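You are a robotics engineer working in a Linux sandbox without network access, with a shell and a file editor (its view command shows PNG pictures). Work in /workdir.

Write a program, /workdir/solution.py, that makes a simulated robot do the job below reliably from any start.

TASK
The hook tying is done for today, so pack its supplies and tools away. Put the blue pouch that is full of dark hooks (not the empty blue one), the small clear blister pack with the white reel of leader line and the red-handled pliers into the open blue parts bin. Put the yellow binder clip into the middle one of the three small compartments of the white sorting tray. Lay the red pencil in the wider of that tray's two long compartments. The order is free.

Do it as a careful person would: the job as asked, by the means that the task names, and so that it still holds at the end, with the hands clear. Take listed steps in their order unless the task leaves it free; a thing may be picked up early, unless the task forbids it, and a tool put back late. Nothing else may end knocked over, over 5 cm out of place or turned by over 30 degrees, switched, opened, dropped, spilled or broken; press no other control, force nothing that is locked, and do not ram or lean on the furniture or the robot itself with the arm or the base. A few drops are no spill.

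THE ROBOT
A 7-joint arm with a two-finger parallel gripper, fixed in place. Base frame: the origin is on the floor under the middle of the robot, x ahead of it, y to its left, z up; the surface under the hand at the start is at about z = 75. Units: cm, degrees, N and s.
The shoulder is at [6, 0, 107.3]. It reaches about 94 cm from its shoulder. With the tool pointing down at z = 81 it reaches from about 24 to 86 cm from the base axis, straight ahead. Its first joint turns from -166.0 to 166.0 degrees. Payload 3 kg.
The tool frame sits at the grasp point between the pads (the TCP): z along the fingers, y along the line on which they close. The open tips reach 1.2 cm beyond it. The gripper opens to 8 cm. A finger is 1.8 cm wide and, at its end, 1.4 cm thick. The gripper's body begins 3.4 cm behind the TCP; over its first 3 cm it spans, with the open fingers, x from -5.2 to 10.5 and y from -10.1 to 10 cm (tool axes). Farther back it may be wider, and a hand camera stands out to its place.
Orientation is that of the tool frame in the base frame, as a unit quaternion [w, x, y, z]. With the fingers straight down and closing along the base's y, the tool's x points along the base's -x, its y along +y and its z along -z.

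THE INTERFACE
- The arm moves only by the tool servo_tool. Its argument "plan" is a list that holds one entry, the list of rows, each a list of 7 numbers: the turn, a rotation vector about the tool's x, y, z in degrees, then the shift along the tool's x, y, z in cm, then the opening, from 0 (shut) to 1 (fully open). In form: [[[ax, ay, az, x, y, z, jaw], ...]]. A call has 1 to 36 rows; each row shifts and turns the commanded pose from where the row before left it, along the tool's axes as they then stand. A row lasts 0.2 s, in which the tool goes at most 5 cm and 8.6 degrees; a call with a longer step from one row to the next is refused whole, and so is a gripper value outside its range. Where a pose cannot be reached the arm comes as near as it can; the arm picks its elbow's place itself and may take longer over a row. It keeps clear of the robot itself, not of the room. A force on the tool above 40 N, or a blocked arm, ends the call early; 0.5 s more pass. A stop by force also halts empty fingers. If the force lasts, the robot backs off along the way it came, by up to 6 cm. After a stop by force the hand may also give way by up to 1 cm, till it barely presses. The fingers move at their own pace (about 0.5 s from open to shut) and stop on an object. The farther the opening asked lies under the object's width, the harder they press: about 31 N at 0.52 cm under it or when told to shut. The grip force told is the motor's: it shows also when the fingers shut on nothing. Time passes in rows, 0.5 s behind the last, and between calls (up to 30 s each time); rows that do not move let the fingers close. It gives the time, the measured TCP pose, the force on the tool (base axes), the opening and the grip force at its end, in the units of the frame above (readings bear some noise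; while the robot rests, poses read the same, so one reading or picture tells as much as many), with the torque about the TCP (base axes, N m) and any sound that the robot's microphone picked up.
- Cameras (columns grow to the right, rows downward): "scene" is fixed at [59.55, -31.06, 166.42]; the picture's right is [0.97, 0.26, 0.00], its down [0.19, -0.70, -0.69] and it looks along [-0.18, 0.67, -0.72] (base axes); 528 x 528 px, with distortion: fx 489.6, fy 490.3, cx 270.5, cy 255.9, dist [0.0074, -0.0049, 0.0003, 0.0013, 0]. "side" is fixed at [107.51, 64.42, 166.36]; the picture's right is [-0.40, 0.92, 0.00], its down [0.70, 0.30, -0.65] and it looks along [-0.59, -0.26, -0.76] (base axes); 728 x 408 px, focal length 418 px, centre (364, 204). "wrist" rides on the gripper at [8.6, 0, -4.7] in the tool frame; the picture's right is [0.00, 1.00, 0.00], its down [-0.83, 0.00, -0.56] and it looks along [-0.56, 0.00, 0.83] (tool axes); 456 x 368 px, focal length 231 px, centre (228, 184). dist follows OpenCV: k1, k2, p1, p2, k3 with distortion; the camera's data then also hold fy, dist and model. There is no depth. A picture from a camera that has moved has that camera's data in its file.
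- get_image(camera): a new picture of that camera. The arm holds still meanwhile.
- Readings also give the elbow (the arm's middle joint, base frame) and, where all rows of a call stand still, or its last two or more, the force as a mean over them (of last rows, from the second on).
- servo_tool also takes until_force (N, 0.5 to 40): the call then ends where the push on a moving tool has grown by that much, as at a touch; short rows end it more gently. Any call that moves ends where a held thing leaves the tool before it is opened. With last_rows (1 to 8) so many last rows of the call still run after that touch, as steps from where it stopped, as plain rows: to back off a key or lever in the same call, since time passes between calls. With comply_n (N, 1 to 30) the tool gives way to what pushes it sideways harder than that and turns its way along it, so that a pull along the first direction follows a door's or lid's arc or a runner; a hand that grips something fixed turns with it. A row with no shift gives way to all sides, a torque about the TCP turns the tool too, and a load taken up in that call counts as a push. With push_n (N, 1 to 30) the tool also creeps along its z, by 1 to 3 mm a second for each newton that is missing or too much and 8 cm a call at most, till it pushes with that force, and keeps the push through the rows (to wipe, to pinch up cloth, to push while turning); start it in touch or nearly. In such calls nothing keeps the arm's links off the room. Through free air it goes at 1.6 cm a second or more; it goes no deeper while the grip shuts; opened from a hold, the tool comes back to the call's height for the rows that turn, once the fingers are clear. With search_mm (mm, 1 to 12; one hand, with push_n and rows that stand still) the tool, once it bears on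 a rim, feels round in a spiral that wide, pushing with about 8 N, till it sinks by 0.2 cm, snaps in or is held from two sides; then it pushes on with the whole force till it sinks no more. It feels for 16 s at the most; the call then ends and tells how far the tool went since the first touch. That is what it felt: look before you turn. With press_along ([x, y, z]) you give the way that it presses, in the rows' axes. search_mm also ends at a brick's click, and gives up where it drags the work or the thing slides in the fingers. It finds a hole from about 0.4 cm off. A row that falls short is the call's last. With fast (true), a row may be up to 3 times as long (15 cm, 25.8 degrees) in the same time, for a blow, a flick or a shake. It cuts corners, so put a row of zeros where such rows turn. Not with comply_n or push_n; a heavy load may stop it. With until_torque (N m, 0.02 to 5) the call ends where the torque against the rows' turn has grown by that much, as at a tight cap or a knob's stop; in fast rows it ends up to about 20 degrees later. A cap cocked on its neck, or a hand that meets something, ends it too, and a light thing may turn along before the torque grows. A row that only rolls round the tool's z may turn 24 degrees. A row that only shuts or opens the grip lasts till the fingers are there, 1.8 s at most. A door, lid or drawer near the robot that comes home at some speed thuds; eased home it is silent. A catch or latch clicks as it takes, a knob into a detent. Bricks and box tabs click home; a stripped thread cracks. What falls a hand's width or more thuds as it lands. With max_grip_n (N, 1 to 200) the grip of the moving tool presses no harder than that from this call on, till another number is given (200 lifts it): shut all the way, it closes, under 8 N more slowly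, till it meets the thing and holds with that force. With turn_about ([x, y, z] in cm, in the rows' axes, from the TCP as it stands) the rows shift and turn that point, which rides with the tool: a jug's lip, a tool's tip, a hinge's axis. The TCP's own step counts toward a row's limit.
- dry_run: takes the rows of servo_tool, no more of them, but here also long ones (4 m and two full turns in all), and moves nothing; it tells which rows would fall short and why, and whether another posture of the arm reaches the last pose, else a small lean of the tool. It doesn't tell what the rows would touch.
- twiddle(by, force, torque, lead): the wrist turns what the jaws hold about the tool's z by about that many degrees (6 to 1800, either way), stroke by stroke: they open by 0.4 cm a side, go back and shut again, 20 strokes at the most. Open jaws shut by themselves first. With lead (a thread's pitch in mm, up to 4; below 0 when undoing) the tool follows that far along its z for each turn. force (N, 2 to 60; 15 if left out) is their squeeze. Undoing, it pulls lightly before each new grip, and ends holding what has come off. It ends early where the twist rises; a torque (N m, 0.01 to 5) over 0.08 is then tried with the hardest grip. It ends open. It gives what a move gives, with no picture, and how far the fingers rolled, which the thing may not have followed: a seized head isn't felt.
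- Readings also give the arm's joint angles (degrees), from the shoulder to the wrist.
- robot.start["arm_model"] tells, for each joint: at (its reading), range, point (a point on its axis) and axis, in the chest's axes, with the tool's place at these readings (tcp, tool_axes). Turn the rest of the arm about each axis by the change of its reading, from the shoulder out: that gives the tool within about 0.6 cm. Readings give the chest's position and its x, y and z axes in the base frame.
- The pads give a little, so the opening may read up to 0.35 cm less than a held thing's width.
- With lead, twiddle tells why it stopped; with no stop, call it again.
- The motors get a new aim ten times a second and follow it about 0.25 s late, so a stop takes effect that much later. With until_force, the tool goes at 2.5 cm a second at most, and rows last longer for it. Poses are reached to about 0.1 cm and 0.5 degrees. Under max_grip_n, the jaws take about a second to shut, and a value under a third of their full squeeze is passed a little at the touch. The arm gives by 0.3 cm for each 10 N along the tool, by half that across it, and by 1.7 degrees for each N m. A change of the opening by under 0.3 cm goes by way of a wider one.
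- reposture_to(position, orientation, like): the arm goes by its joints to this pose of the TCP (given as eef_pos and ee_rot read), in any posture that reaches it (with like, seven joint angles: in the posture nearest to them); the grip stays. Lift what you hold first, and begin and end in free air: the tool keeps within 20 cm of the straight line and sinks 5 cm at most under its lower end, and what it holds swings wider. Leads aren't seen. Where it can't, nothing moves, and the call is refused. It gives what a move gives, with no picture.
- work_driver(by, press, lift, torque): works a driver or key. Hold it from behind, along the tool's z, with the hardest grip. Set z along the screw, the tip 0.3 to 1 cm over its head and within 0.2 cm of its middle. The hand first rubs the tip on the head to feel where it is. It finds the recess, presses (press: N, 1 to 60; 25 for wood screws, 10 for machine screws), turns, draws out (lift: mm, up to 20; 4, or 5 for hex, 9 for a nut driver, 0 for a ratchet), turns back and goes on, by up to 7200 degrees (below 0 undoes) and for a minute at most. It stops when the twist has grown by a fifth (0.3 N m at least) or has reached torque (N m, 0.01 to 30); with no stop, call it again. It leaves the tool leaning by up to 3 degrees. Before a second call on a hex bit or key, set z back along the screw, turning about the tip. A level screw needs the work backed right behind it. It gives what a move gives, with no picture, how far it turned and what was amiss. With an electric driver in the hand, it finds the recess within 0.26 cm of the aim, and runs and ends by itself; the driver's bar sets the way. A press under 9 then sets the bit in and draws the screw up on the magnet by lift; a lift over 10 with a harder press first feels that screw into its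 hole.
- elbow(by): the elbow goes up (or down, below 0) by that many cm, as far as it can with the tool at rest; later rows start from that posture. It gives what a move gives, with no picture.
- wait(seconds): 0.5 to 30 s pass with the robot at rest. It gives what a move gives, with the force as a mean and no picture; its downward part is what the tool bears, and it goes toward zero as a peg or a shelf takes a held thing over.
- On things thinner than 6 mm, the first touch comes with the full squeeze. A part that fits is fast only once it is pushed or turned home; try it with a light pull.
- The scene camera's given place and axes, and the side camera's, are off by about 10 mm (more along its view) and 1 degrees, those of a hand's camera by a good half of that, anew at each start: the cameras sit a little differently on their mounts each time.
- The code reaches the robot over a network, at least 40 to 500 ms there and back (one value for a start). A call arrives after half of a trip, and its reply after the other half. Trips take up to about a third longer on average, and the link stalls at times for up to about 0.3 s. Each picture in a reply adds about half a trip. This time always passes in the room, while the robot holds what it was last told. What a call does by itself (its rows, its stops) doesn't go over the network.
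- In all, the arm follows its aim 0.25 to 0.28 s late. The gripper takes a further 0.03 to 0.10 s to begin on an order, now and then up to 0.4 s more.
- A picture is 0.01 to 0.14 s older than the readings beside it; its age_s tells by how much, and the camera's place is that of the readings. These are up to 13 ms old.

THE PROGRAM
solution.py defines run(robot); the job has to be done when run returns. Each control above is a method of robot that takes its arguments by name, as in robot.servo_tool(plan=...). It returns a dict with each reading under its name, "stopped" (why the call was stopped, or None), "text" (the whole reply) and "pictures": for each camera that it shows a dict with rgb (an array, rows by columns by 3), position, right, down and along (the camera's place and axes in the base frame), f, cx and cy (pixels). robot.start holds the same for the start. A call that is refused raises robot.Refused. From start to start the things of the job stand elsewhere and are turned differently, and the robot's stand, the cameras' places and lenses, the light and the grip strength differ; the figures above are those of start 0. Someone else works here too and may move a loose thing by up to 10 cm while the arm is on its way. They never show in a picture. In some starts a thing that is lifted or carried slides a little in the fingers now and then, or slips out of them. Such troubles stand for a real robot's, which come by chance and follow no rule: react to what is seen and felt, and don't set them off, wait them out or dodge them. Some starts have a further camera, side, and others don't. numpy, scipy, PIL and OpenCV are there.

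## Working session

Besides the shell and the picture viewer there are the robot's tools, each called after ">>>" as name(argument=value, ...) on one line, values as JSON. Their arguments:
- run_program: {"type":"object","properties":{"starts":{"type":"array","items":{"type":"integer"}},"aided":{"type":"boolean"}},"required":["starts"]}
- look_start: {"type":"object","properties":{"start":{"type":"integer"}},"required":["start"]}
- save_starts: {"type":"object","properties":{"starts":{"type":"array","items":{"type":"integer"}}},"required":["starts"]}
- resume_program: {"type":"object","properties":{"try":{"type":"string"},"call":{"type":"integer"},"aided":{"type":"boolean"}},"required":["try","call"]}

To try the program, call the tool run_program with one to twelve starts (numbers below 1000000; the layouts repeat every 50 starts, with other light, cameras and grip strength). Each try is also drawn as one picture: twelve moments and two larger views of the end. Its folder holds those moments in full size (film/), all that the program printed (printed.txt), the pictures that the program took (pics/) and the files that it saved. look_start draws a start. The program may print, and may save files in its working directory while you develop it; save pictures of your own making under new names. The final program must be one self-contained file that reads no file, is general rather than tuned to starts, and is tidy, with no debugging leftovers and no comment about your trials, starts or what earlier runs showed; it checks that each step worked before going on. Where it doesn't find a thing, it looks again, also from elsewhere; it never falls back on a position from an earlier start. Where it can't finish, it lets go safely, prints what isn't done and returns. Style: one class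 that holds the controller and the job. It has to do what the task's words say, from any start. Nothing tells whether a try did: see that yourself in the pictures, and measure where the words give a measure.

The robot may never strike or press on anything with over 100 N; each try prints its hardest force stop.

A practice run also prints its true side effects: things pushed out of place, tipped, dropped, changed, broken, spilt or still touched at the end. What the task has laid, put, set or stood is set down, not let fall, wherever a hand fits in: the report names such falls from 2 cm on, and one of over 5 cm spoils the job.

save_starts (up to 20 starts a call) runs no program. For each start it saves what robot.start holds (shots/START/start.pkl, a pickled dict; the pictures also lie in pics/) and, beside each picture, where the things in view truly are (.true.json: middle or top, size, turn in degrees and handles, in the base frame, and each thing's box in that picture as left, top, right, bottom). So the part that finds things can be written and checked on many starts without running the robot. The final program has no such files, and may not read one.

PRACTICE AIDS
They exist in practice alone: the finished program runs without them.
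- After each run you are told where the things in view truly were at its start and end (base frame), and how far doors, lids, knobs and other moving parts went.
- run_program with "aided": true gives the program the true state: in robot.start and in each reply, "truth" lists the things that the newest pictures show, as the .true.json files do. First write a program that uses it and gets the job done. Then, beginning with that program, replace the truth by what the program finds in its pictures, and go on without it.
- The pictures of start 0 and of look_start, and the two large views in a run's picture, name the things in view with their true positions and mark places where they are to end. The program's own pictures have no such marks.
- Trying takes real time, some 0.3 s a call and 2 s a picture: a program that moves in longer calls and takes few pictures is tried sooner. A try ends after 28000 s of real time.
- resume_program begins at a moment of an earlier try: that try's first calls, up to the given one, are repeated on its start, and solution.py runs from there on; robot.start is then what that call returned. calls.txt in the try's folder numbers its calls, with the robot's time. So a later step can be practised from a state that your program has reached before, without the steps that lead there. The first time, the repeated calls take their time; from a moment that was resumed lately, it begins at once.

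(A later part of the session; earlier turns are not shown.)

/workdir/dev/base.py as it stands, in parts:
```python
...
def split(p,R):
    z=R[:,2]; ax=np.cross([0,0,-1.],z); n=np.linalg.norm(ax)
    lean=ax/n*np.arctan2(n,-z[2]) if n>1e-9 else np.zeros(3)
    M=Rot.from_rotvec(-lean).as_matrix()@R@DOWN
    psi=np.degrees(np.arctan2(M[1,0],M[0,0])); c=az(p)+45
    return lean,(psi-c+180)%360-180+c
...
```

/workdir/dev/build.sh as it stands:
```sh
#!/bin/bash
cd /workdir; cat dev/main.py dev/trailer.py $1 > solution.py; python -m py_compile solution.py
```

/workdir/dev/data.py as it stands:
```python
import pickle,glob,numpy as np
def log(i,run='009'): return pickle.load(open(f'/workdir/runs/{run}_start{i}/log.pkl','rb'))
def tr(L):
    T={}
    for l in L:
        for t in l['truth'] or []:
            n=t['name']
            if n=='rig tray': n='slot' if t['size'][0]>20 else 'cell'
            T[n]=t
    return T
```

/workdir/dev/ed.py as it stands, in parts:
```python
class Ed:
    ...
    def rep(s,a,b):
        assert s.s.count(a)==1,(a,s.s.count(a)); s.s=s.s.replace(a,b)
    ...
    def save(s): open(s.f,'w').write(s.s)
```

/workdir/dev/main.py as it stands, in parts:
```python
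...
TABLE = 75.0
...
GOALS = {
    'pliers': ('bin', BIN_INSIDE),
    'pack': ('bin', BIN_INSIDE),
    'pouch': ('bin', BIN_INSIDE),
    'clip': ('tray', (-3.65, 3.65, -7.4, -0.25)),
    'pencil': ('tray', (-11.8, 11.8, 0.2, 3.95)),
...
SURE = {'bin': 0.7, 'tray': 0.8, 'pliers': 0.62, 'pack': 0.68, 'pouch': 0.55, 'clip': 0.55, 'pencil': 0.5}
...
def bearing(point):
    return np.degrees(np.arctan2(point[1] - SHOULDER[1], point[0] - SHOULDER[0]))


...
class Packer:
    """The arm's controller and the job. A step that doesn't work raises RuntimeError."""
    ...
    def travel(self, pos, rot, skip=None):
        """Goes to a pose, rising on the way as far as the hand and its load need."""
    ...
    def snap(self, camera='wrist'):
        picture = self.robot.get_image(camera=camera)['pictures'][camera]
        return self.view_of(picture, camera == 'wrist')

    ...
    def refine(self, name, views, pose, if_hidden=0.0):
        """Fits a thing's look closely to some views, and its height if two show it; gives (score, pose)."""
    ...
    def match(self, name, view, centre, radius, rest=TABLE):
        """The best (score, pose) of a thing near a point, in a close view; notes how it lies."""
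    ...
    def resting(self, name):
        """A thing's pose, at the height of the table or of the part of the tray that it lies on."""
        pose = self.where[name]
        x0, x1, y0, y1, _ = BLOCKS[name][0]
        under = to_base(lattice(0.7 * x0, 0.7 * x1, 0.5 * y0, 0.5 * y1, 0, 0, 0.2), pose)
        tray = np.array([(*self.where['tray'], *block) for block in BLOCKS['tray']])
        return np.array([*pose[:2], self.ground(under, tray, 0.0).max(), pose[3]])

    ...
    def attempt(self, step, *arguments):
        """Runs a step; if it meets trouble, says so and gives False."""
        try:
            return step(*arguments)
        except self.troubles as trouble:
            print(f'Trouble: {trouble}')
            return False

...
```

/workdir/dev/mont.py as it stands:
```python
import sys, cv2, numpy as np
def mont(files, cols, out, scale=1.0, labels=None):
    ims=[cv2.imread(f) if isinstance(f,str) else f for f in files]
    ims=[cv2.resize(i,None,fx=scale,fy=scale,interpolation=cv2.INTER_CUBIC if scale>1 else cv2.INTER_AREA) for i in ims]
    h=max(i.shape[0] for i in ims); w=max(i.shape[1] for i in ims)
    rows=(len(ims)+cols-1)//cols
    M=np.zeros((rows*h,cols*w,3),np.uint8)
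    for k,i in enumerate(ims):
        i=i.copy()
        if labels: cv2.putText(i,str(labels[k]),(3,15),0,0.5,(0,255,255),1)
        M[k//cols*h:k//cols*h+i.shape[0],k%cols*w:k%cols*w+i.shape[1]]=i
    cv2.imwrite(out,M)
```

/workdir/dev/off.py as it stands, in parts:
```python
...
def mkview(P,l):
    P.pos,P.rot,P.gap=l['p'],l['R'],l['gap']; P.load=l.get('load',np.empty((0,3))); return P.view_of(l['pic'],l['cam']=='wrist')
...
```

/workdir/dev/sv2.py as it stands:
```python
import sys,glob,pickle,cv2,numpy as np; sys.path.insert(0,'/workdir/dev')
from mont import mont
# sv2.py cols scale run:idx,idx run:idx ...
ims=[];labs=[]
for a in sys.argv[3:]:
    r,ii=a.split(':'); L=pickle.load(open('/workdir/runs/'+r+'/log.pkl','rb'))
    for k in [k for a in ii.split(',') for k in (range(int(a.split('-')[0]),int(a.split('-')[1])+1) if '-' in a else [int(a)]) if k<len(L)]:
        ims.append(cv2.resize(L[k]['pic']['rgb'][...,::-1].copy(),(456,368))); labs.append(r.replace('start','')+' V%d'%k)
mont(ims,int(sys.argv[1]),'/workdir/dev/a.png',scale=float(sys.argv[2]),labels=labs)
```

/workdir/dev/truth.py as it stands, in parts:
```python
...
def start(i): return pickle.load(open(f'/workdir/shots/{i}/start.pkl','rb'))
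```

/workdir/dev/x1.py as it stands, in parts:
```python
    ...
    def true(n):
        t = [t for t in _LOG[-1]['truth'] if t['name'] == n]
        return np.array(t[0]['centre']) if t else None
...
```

```bash
cd /workdir; cat runs/048_start267/trace.txt | cut -c1-260; cat runs/048_start267/calls.txt | cut -c1-300; echo; awk '/find\(pencil\)/{f=1} f' runs/048_start258/trace.txt | grep -v '^ *#' | grep -v 'tray\|find = ' | cut -c1-170 | head -50
```

```text
> survey()
  > sweep()
    #1 t7 p[-15.8, 46.34, 115.23] g8.02 F[-0.7, -0.4, 0.5] T[0.0, 0.02, 0.02] q[164, -8, -40, 113, -21, 79, 15]  ["out of reach, approached as far as the arm can: row 19 (row 19: the arm would meet the robot's body; short by 1.0 cm and 7.0 degrees)"]
  ! sweep RuntimeError('the arm fell short')
! survey RuntimeError('the arm fell short')
> survey()
  > sweep()
    #2 t8 p[-15.78, 46.34, 115.23] g8.02 F[-0.3, 0.2, 0.2] T[0.01, -0.02, 0.0] q[164, -8, -40, 113, -21, 79, 15]  ["out of reach, approached as far as the arm can: row 1 (row 1: the arm would meet the robot's body; short by 0.4 cm and 2.0 degrees)"]
  ! sweep RuntimeError('the arm fell short')
! survey RuntimeError('the arm fell short')
#3 t9 p[-15.21, 45.32, 109.96] g8.02 F[-1.0, -0.4, 1.2] T[0.0, -0.01, 0.0] q[141, -10, -25, 124, -4, 64, 4]  
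elbow #4 t10 p[-15.22, 45.31, 109.97] g8.02 F[0.3, -0.6, -0.8] T[0.01, 0.05, -0.03] q[141, -10, -25, 124, -4, 64, 4]  ['out of reach, approached as far as the arm can: row 1']
mount [0. 0. 0. 0. 0. 0.] cpu 1
1 6.7 s servo_tool
2 7.7 s servo_tool
3 9.3 s servo_tool
4 10.2 s elbow

> find(pencil)
  match(pencil,V50,[ 69.42  41.25  75.   128.  ],14) = (1.18,[ 69.32  41.43  75.   126.8 ])
> choose_grip(pencil)
  choose_place(pencil,{'x': -6, 'heading': 180, 'twist': 0, 'pitch': 0, 'roll': 0, 'opening': 2.6, 'blocked': False}) = ([ 1.93 53.53 79.68],R)
choose_grip = {'x': -6, 'heading': 180, 'twist': 0, 'pitch': 0, 'roll': 0, 'opening': 2.6, 'blocked': False}
> pick(pencil,{'x': -6, 'heading': 180, 'twist': 0, 'pitch': 0, 'roll': 0, 'opening': 2.6, 'blocked': False})
> deliver(pencil,{'x': -6, 'heading': 180, 'twist': 0, 'pitch': 0, 'roll': 0, 'opening': 2.6, 'blocked': np.False_})
  choose_place(pencil,{'x': -6, 'heading': 180, 'twist': 0, 'pitch': 0, 'roll': 0, 'opening': 2.6, 'blocked': np.False_}) = ([ 1.93 53.53 79.68],R)
! deliver RuntimeError('stopped in row 3: the held thing left the tool; the commanded pose is now the measured one')
> recover(pencil)
  elbow #163 t399 p[0.45, 59.29, 95.34] g8.01 F[-0.5, 0.5, -0.1] T[0.03, -0.02, 0.0] q[92, 23, 13, 106, -39, 70, -49]  ['out of reach, approached as far as the arm can: r
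> find(pencil)
  match(pencil,V54,[ 22.08  49.29  75.4  126.73],14) = (1.09,[ 19.93  48.87  75.   166.43])
> choose_grip(pencil)
  choose_place(pencil,{'x': -6, 'heading': 180, 'twist': 0, 'pitch': 0, 'roll': 0, 'opening': 2.6, 'blocked': False}) = ([ 1.93 53.54 79.68],R)
choose_grip = {'x': -6, 'heading': 180, 'twist': 0, 'pitch': 0, 'roll': 0, 'opening': 2.6, 'blocked': False}
> pick(pencil,{'x': -6, 'heading': 180, 'twist': 0, 'pitch': 0, 'roll': 0, 'opening': 2.6, 'blocked': False})
> deliver(pencil,{'x': -6, 'heading': 180, 'twist': 0, 'pitch': 0, 'roll': 0, 'opening': 2.6, 'blocked': np.False_})
  choose_place(pencil,{'x': -6, 'heading': 180, 'twist': 0, 'pitch': 0, 'roll': 0, 'opening': 2.6, 'blocked': np.False_}) = ([ 1.93 53.54 79.68],R)
! deliver RuntimeError('stopped in row 36: the held thing left the tool; the commanded pose is now the measured one')
> recover(pencil)
> find(pencil)
  match(pencil,V58,[ 11.3   51.13  75.12 166.7 ],14) = (1.04,[  8.36  52.6   75.   152.77])
> choose_grip(pencil)
  choose_place(pencil,{'x': -6, 'heading': 0, 'twist': 0, 'pitch': 0, 'roll': 0, 'opening': 2.6, 'blocked': False}) = ([10.5  61.04 79.68],R)
choose_grip = {'x': -6, 'heading': 0, 'twist': 0, 'pitch': 0, 'roll': 0, 'opening': 2.6, 'blocked': False}
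> pick(pencil,{'x': -6, 'heading': 0, 'twist': 0, 'pitch': 0, 'roll': 0, 'opening': 2.6, 'blocked': False})
! pick RuntimeError('the pencil did not stay in place')
> recover(pencil)
> find(pencil)
  match(pencil,V61,[  8.36  52.6   75.   152.77],14) = (1.04,[  8.91  52.31  75.   152.69])
> choose_grip(pencil)
  choose_place(pencil,{'x': -6, 'heading': 0, 'twist': 0, 'pitch': 0, 'roll': 0, 'opening': 2.6, 'blocked': False}) = ([10.52 61.03 79.68],R)
choose_grip = {'x': -6, 'heading': 0, 'twist': 0, 'pitch': 0, 'roll': 0, 'opening': 2.6, 'blocked': False}
> pick(pencil,{'x': -6, 'heading': 0, 'twist': 0, 'pitch': 0, 'roll': 0, 'opening': 2.6, 'blocked': False})
! pick RuntimeError('the pencil did not stay in place')
> recover(pencil)
> find(pencil)
  match(pencil,V64,[  8.91  52.31  75.   152.69],14) = (1.05,[  8.84  52.33  75.   153.  ])
> choose_grip(pencil)
  choose_place(pencil,{'x': -6, 'heading': 0, 'twist': 0, 'pitch': 0, 'roll': 0, 'opening': 2.6, 'blocked': False}) = ([10.53 61.03 79.68],R)
choose_grip = {'x': -6, 'heading': 0, 'twist': 0, 'pitch': 0, 'roll': 0, 'opening': 2.6, 'blocked': False}
> pick(pencil,{'x': -6, 'heading': 0, 'twist': 0, 'pitch': 0, 'roll': 0, 'opening': 2.6, 'blocked': False})
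! pick RuntimeError('the pencil did not stay in place')
> recover(pencil)
> find(pencil)
  match(pencil,V67,[  8.84  52.33  75.   153.  ],14) = (1.04,[  8.89  52.31  75.   153.09])
> choose_grip(pencil)
  choose_place(pencil,{'x': -6, 'heading': 0, 'twist': 0, 'pitch': 0, 'roll': 0, 'opening': 2.6, 'blocked': False}) = ([10.52 61.02 79.7 ],R)
choose_grip = {'x': -6, 'heading': 0, 'twist': 0, 'pitch': 0, 'roll': 0, 'opening': 2.6, 'blocked': False}
```

View /workdir/runs/048_start267/film.png

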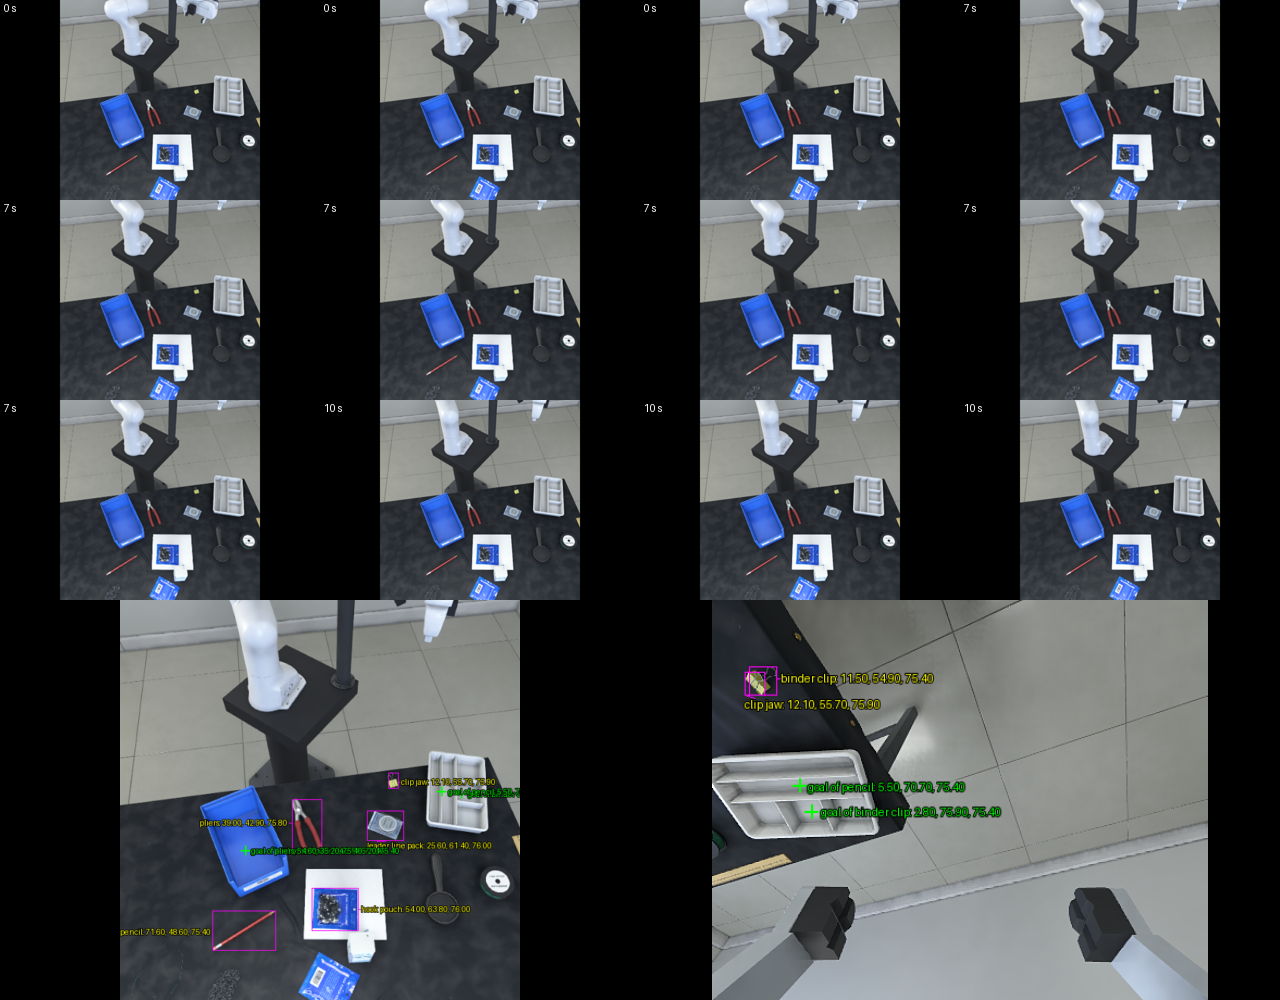

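```bash
cd /workdir; ls shots | wc -l; python - <<'E'
import pickle,glob,json,numpy as np,sys
sys.path.insert(0,'dev')
from main import bearing,span_to,TABLE
rows=[]
for d in sorted(glob.glob('shots/*'),key=lambda s:int(s.split('/')[1])):
    st=pickle.load(open(d+'/start.pkl','rb')); sc=st['pictures']['scene']; al=np.array(sc['along'])
    mid=bearing(sc['position']+al*(TABLE-sc['position'][2])/al[2])
    T={}
    for f in glob.glob(d+'/pics/*.true.json'):
        j=json.load(open(f)); j=j if isinstance(j,list) else j.get('things',j.get('truth'))
        for t in j:
            c=t.get('centre') or t.get('top') or t.get('middle')
            if c: T[t['name']]=bearing(c)
    b=[v for k,v in T.items() if any(w in k for w in('pouch','bin','pack','clip','tray','pliers','pencil'))]
    rows.append((int(d.split('/')[1]),mid,bearing(st['eef_pos']),min(b),max(b),min(b)-mid,max(b)-mid))
r=np.array(rows); np.set_printoptions(precision=0,suppress=True)
print('min',r.min(0)); print('max',r.max(0)); print(r[np.argsort(-r[:,1])[:8]]); print(r[np.argsort(r[:,1])[:3]])
L=pickle.load(open('runs/048_start258/log.pkl','rb')); print(len(L))
E
grep -h -c "robot's body" runs/04*/trace.txt | sort | uniq -c; grep -l "robot's body" runs/*/trace.txt | tr '\n' ' '; python dev/sv2.py 3 1 048_start258:61-63; awk '/find\(pencil\)/{f=1} f' runs/048_start258/trace.txt | grep -v 'tray\|find = \|choose_place' | cut -c1-150 | tail -32 | head -22
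```

```text
35
min [  0. -60. -40. -64.  -7. -42.  28.]
max [ 34.  60. 107.  37.  96.  16.  68.]
[[  0.  60.  86.  22.  88. -38.  28.]
 [ 17.  59.  67.  36.  90. -23.  31.]
 [ 25.  55. 107.  37.  96. -18.  41.]
 [  6.  49.  52.   7.  91. -42.  42.]
 [ 21.  47.  40.  20.  91. -27.  43.]
 [ 10.  47.  62.  12.  92. -35.  45.]
 [ 26.  47.  28.  22.  89. -25.  43.]
 [  8.  46.  62.   5.  90. -41.  44.]]
[[ 12. -60. -22. -64.  -7.  -4.  53.]
 [ 30.  -9.  11. -31.  45. -22.  54.]
 [ 28.  -3.  35. -37.  34. -33.  37.]]
75
     73 0
      1 2
runs/013_start7/trace.txt runs/013_start9/trace.txt runs/048_start267/trace.txt   #205 t487 p[13.78, 49.46, 88.77] g2.64 F[0.7, -0.4, -0.4] T[-0.02, 0.01, -0.01] q[60, 10, 20, 137, -6, 32, -67]  
! pick RuntimeError('the pencil did not stay in place')
> recover(pencil)
  #207 t490 p[14.01, 49.6, 94.74] g2.64 F[-0.8, 0.0, -0.6] T[-0.01, 0.02, -0.02] q[59, 2, 21, 135, -1, 41, -71]  
  #208 t492 p[1.28, 60.82, 95.23] g7.97 F[-0.4, 0.3, 0.3] T[0.0, 0.01, -0.03] q[85, 32, 20, 91, -35, 85, -35]  
> find(pencil)
  #210 t495 p[5.19, 54.27, 92.22] g7.97 F[-0.2, -1.1, 0.0] T[-0.02, -0.03, 0.01] q[79, 23, 21, 111, -35, 74, -34]  
  match(pencil,V70,[  8.89  52.31  75.   153.09],14) = (1.04,[  8.72  52.38  75.   153.03])
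> choose_grip(pencil)
choose_grip = {'x': -6, 'heading': 0, 'twist': 0, 'pitch': 0, 'roll': 0, 'opening': 2.6, 'blocked': False}
> pick(pencil,{'x': -6, 'heading': 0, 'twist': 0, 'pitch': 0, 'roll': 0, 'opening': 2.6, 'blocked': False})
  #212 t500 p[14.32, 49.83, 88.91] g2.64 F[0.3, 0.2, 0.4] T[0.03, 0.02, 0.03] q[57, 10, 23, 136, -7, 33, -66]  
  #214 t503 p[12.0, 50.8, 83.05] g2.64 F[-0.3, 1.2, 0.4] T[-0.06, 0.0, -0.01] q[61, 20, 20, 134, -15, 27, -58]  
  #216 t505 p[12.17, 50.68, 80.62] g2.64 F[0.0, 0.3, -0.5] T[-0.01, 0.0, -0.02] q[64, 23, 17, 134, -17, 24, -57]  
  #217 t508 p[12.09, 50.83, 79.78] g2.64 F[0.1, 0.0, 0.4] T[0.01, 0.0, -0.01] q[64, 24, 16, 133, -17, 23, -56]  
  #218 t509 p[12.07, 50.83, 79.78] g0.62 F[-0.5, 0.8, -0.2] T[0.0, -0.02, 0.03] q[64, 25, 16, 133, -17, 23, -57]  
  #219 t511 p[12.17, 50.87, 81.65] g0.62 F[-0.3, -0.1, -0.5] T[-0.05, 0.03, 0.0] q[62, 22, 18, 134, -15, 25, -58]  
  #220 t513 p[12.08, 50.77, 87.7] g0.62 F[0.3, 0.0, 0.1] T[-0.01, 0.03, 0.0] q[59, 13, 22, 135, -9, 33, -63]  
> deliver(pencil,{'x': -6, 'heading': 0, 'twist': 0, 'pitch': 0, 'roll': 0, 'opening': 2.6, 'blocked': np.False_})
  #221 t517 p[10.74, 61.09, 94.71] g0.62 F[0.6, 0.8, 0.7] T[-0.02, -0.02, -0.03] q[60, 18, 27, 118, -26, 39, -114]  
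  elbow #222 t518 p[10.69, 61.08, 94.68] g0.62 F[-0.3, 0.1, -1.0] T[0.0, 0.0, 0.06] q[60, 18, 27, 118, -26, 39, -114]  ['out of reach, approached as f
  #224 t525 p[10.8, 61.13, 79.6] g0.62 F[0.1, 0.2, -0.1] T[-0.09, 0.1, -0.01] q[67, 36, 18, 115, -42, 27, -101]  
```

View /workdir/dev/a.png

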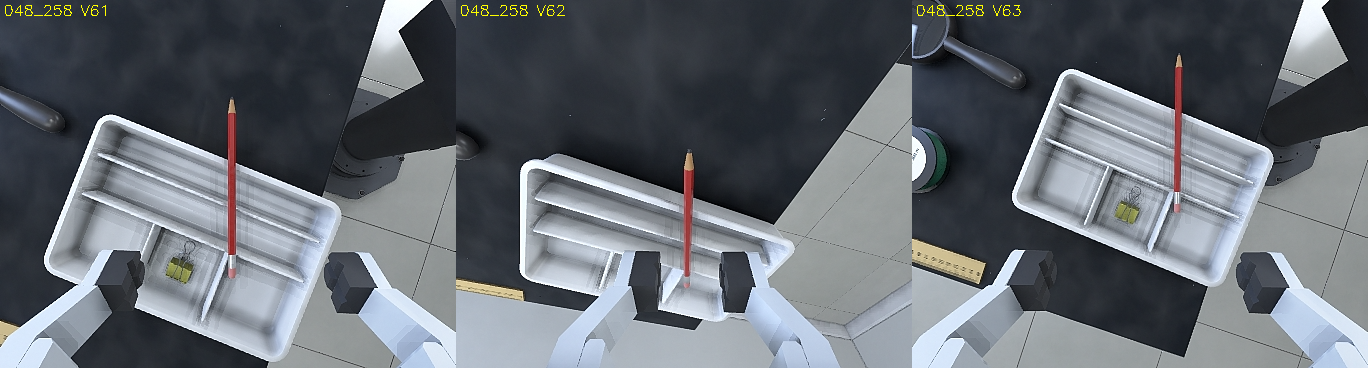

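```bash
cd /workdir; cp dev/main.py dev/main_v11.py; cat dev/ed.py; cat > dev/e44.py <<'E'
from ed import Ed
e=Ed()
e.rep("""        self.travel(*min(options, key=first)[1:])
        return self.snap()
""","""        self.attempt(self.travel, *min(options, key=first)[1:])
        return self.snap()
""")
e.rep("""        angles = middle + np.array([-24, 4, 32, 60])
""","""        angles = min(middle + 60, LEFTMOST) - np.array([84, 56, 28, 0])
""")
e.rep("""FAR = 82.0
""","""FAR = 82.0
LEFTMOST = 96.0
""")
e.rep("""                self.close_view, self.where[name] = view, pose
                return True
""","""                self.close_view, self.where[name] = view, pose
                if name in GOALS and self.resting(name)[2] > TABLE + 1:
                    score, raised = self.match(name, view, pose, 5, self.resting(name)[2])
                    self.where[name] = raised if score > SURE[name] else pose
                return True
""")
e.save()
E
cd dev; python e44.py; cat off.py | head -30; cat > t44.py <<'E'
from off import *
L=pickle.load(open('/workdir/runs/048_start258/log.pkl','rb'))
for a,b in ((58,59),(61,62),(64,65),(67,68)):
    P=Packer(); P.where=dict(L[b]['where']); P.mount=L[a]['mount']; v=mkview(P,L[a]); pose=P.where['pencil']
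    s,r=P.match('pencil',v,pose,5,P.resting('pencil')[2])
    w=mkview(P,L[b])
    print(pose,'->',s,r,[ (x['centre'],x['yaw']) for x in L[a]['truth'] if x['name']=='pencil'],'confirm old',P.refine('pencil',[w],pose,1.0),'new',P.refine('pencil',[w],r,1.0))
E
OMP_NUM_THREADS=1 python t44.py
```

```text
class Ed:
    def __init__(s,f='/workdir/dev/main.py'): s.f=f; s.s=open(f).read()
    def rep(s,a,b):
        assert s.s.count(a)==1,(a,s.s.count(a)); s.s=s.s.replace(a,b)
    def cut(s,a,b,new):
        assert s.s.count(a)==1,(a,s.s.count(a)); i=s.s.index(a); j=s.s.index(b,i); s.s=s.s[:i]+new+s.s[j:]
    def save(s): open(s.f,'w').write(s.s)
import sys; sys.path.insert(0,'/workdir/dev')
import numpy as np, pickle
from data import *
np.set_printoptions(precision=2,suppress=True,linewidth=170)
exec(open('/workdir/dev/main.py').read())
_P=Packer
def Packer():
    return _P(SimpleNamespace(Refused=KeyError,start=dict(ee_rot=[0,0,1,0],eef_pos=[30,30,110],finger_gap=8,**{'joint angles':[0]*7})))
NAMES={'pliers':'pliers','pack':'leader line pack','pouch':'hook pouch','clip':'binder clip','pencil':'pencil','bin':'blue bin','tray':'sorting tray'}
def tpose(T,n):
    if n=='tray' and 'sorting tray' not in T:
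        t=T['slot']; return np.r_[to_base([0,-2.05,0],np.r_[t['top'][:2],75,t['yaw']]),t['yaw']]
    t=T.get(NAMES[n]) or T.get({'bin':'parts bin','clip':'clip jaw'}[n]); c=t.get('centre',t.get('top')); yaw=t.get('yaw')
    if yaw is None:
        k=np.array(t['corners']); d=k[1]-k[0]; yaw=np.degrees(np.arctan2(d[1],d[0]))
    off={'pliers':(0,.85,0),'clip':(-1,0,0),'pouch':(0,1.2,0)}.get(n,(0,0,0))
    return np.r_[to_base(off,np.r_[c[:2],75,yaw]),yaw]
def mkview(P,l):
    P.pos,P.rot,P.gap=l['p'],l['R'],l['gap']; P.load=l.get('load',np.empty((0,3))); return P.view_of(l['pic'],l['cam']=='wrist')
def err(n,pose,tp):
    per=180 if n in('pencil','pack') else 360
    return np.r_[to_local(pose[:3],tp),(pose[3]-tp[3]+per/2)%per-per/2]
_P0=Packer
def Packer():
    P=_P0(); P.close_view=SimpleNamespace(maps=np.zeros((8,8,UNSEEN+1),np.float32),on_wrist=False,eye=np.array([50,0,300.]),axes=np.diag([1,-1,-1.]),focal=np.ones(2),centre=np.ones(2)*4,dist=None); return P
[  8.36  52.6   75.   152.77] -> 1.1003607291269226 [  7.94  52.84  78.5  152.82] [([7.3, 53.1, 78.8], -27.0)] confirm old (np.float64(1.0173004932154766), array([  5.91,  53.82,  75.  , 152.62])) new (np.float64(1.006829801931863), array([  7.75,  52.93,  78.5 , 152.97]))
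[  8.91  52.31  75.   152.69] -> 1.1214021192469519 [  7.99  52.82  78.5  153.12] [([7.3, 53.1, 78.8], -27.0)] confirm old (np.float64(1.02675483758315), array([  5.87,  53.83,  75.  , 152.72])) new (np.float64(1.009152438285403), array([  7.75,  52.91,  78.5 , 153.02]))
[  8.84  52.33  75.   153.  ] -> 1.1057793288643467 [  7.97  52.83  78.5  153.1 ] [([7.3, 53.1, 78.8], -27.0)] confirm old (np.float64(0.9871730311674224), array([  5.96,  53.89,  75.  , 154.02])) new (np.float64(0.9986956828842531), array([  7.78,  52.89,  78.5 , 152.95]))
[  8.89  52.31  75.   153.09] -> 1.0996691769736304 [  7.96  52.8   78.52 152.71] [([7.3, 53.1, 78.8], -27.0)] confirm old (np.float64(1.0056821895910866), array([  5.91,  53.91,  75.  , 153.49])) new (np.float64(0.9992763498136861), array([  7.94,  52.81,  78.52, 153.03]))
```

```bash
cd /workdir; cat dev/ends.py; python dev/ends.py 4 "048*"
```

```text
import sys,glob,cv2; sys.path.insert(0,'/workdir/dev')
from mont import mont
ims=[];labs=[]
for d in sum([sorted(glob.glob('/workdir/runs/'+a)) for a in sys.argv[2:]],[]):
    im=cv2.imread(d+'/film.png')[600:,:640]
    on=im.max((0,2))>0; ims.append(cv2.resize(im[:,120:520],(400,400))); labs.append(d.split('/')[-1])
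mont(ims,int(sys.argv[1]),'/workdir/dev/a.png',scale=1.0,labels=labs)
```

View /workdir/dev/a.png

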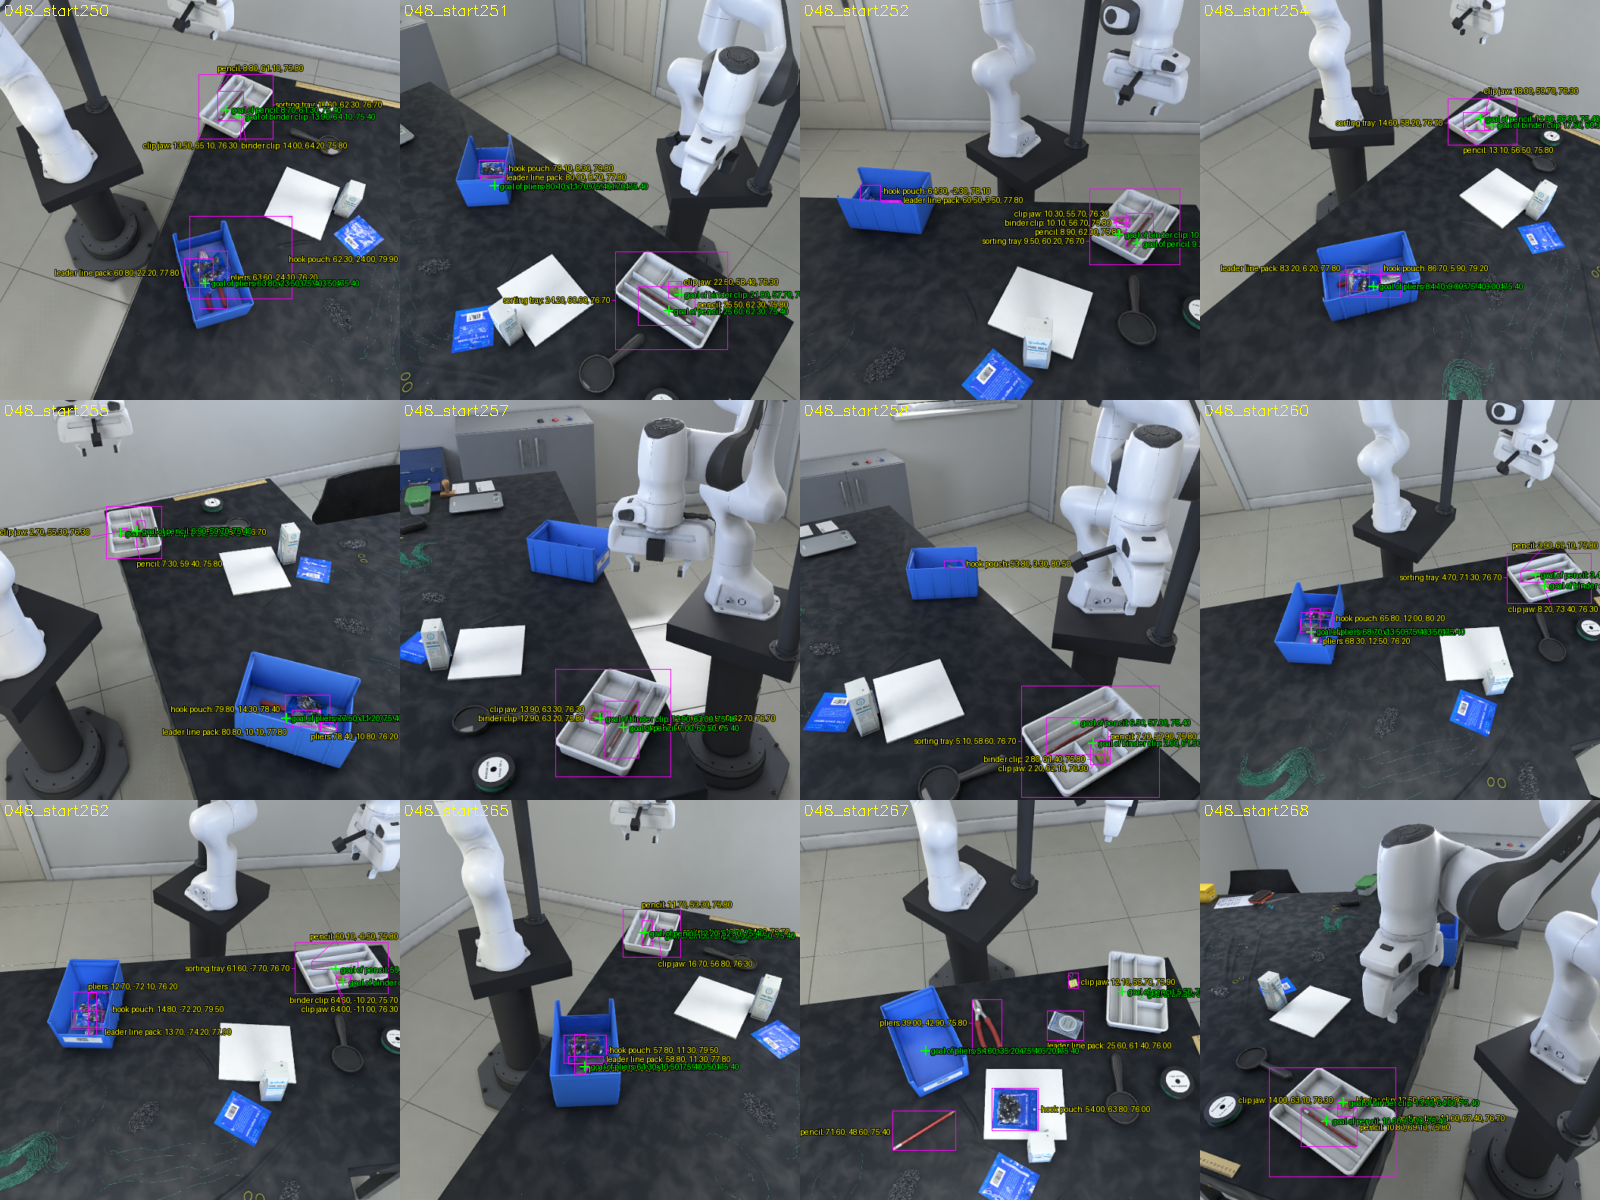

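```bash
cd /workdir; cat dev/crumb.py; python - <<'E'
import pickle,numpy as np
L=pickle.load(open('runs/048_start250/log.pkl','rb'))
last=None
for k,l in enumerate(L):
    for x in (l['truth'] or []):
        if x['name']=='hook pouch':
            s=str({a:b for a,b in x.items() if a not in('name','corners')})
            if s!=last and k>15: print(k,l['tag'],s[:200]); last=s
E
awk '/> choose_grip\(pouch/{f=1} /find\(clip/{f=0} f' runs/048_start250/trace.txt | grep -v 'choose_place' | cut -c1-120 | head -50
```

```text
import glob,cv2,numpy as np,pickle,sys,re
# size of the magenta boxes is not needed: use the last logged views that show the foam board
sys.path.insert(0,'/workdir/dev')
from mont import mont
ims=[];labs=[]
for d in sum([sorted(glob.glob('/workdir/runs/'+a)) for a in sys.argv[1:]],[]):
    if not glob.glob(d+'/film/*'): continue
    im=cv2.imread(sorted(glob.glob(d+'/film/*'))[-1])
    w=((im.min(2)>175)).astype(np.uint8); w=cv2.morphologyEx(w,cv2.MORPH_OPEN,np.ones((9,9),np.uint8))
    first=cv2.imread(sorted(glob.glob(d+'/film/*'))[0]).astype(int)
    blue=((first[...,0]-first[...,2])>70)&(im.min(2)>150)
    blue=cv2.morphologyEx(blue.astype(np.uint8),cv2.MORPH_OPEN,np.ones((3,3),np.uint8))
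    if not blue.any(): continue
    ys,xs=np.nonzero(blue); y,x=int(np.median(ys)),int(np.median(xs))
    p=cv2.copyMakeBorder(im,50,50,50,50,cv2.BORDER_CONSTANT)[y:y+100,x:x+100]
    ims.append(cv2.resize(p,None,fx=1.5,fy=1.5)); labs.append(d.split('/')[-1].replace('start',''))
mont(ims,10,'/workdir/dev/a.png',scale=1.0,labels=labs)
16 #33 {'centre': [57.5, 60.3, 76.0], 'top_z': 76.5}
30 #86 {'centre': [58.0, 59.6, 83.8], 'top_z': 86.0}
31 #88 {'centre': [61.3, 23.7, 94.8], 'top_z': 98.6}
32 #93 {'centre': [62.3, 24.0, 79.9], 'top_z': 82.3}
> choose_grip(pouch)
choose_grip = {'x': 0, 'heading': 210, 'twist': 0, 'pitch': 8, 'roll': 0, 'opening': 8.0, 'blocked': False}
> pick(pouch,{'x': 0, 'heading': 210, 'twist': 0, 'pitch': 8, 'roll': 0, 'opening': 8.0, 'blocked': False})
  #76 t198 p[58.12, 59.07, 85.32] g8.01 F[0.0, -0.6, 0.5] T[0.0, 0.01, 0.03] q[33, 57, 23, 66, -27, 52, -147]  
  #78 t200 p[58.21, 59.12, 79.57] g8.01 F[0.2, 0.1, -0.1] T[0.01, 0.01, -0.01] q[35, 64, 22, 64, -29, 49, -147]  
  #80 t203 p[58.18, 59.15, 77.23] g8.01 F[0.2, 0.1, 1.7] T[0.05, 0.06, -0.04] q[35, 66, 21, 62, -29, 47, -147]  
  #81 t204 p[58.17, 59.13, 77.22] g8.01 F[0.8, 0.1, 3.1] T[0.12, 0.09, 0.01] q[35, 66, 21, 62, -29, 47, -147] stopped in
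  #82 t206 p[58.18, 59.13, 77.2] g7.99 F[0.4, -0.8, 3.4] T[0.11, 0.07, 0.01] q[35, 66, 21, 62, -29, 47, -147]  
  #83 t212 p[58.18, 59.14, 77.2] g2.06 F[-0.2, -0.3, 4.6] T[-0.03, 0.02, -0.02] q[35, 66, 21, 62, -29, 47, -147]  
  #84 t214 p[58.1, 59.09, 78.94] g2.02 F[-0.4, -0.5, -0.2] T[0.01, -0.01, -0.02] q[34, 64, 22, 64, -29, 48, -147]  
  #85 t216 p[58.06, 59.09, 85.02] g2.02 F[-0.4, -0.4, 0.2] T[-0.02, -0.02, 0.01] q[33, 58, 23, 67, -28, 52, -147]  
> deliver(pouch,{'x': 0, 'heading': 210, 'twist': 0, 'pitch': 8, 'roll': 0, 'opening': 8.0, 'blocked': False})
  #87 t223 p[61.06, 23.71, 96.91] g1.44 F[0.5, -0.8, 0.5] T[0.03, 0.01, 0.0] q[20, 17, 5, 109, -9, 57, -48]  
  rim_in_view(bin) = 1.00
  #89 t231 p[61.65, 24.05, 81.95] g1.06 F[0.1, 0.5, 0.3] T[0.01, 0.03, -0.02] q[22, 33, 2, 110, -11, 42, -44]  
  #90 t233 p[61.58, 24.11, 81.88] g1.05 F[0.7, -0.1, 0.7] T[0.0, 0.0, -0.03] q[22, 33, 2, 110, -11, 41, -44]  
  #91 t235 p[61.55, 24.12, 81.79] g7.98 F[-0.4, 0.1, -1.0] T[0.03, 0.0, 0.01] q[22, 33, 2, 110, -11, 41, -44]  
  #92 t237 p[61.58, 24.14, 97.31] g7.98 F[0.4, 0.1, -0.5] T[0.0, -0.01, 0.03] q[21, 18, 4, 107, -8, 59, -47]  
  rim_in_view(bin) = 1.00
> lies_in_place(pouch)
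  #94 t240 p[64.91, 27.92, 100.35] g7.98 F[-0.8, -0.3, -0.3] T[0.02, -0.02, -0.02] q[32, 38, 1, 72, -24, 94, -41]  
  fit_bin((V33),[63.9  23.44 75.   77.  ]) = (1.00,[ 63.85  23.47  75.   258.34])
  match(bin,V33,[ 63.9   23.44  75.   258.36],12) = (1.00,[ 63.85  23.47  75.   258.34])
  shows_inside(pouch,V33) = True
lies_in_place = True
```

```bash
cd /workdir; python dev/crumb.py "048*" "045*" "041*"; cp dev/a.png dev/b.png; python dev/sv2.py 3 1 048_start250:28,29,30; python - <<'E'
import cv2,numpy as np
a=cv2.imread('/workdir/dev/a.png'); b=cv2.imread('/workdir/dev/b.png'); w=max(a.shape[1],b.shape[1])
cv2.imwrite('/workdir/dev/a.png',np.vstack([cv2.copyMakeBorder(i,0,0,0,w-i.shape[1],0) for i in (a,b)]))
E
```

```text
(no output)
```

View /workdir/dev/a.png

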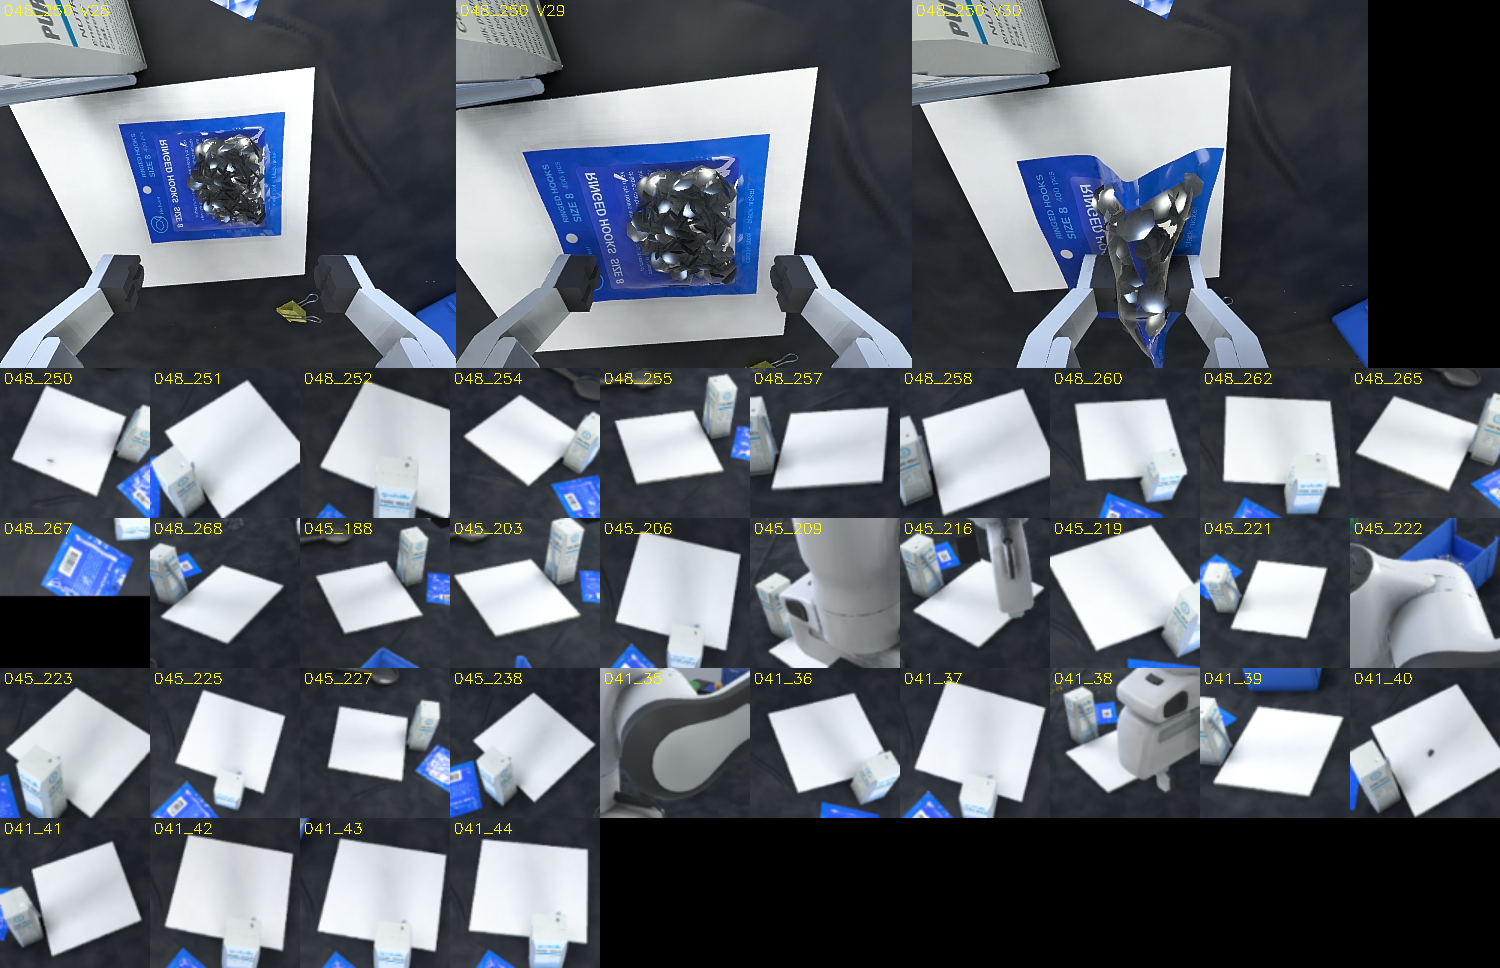

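```bash
cd /workdir; dev/build.sh; awk 'length>112' dev/main.py
```

```text
(no output)
```

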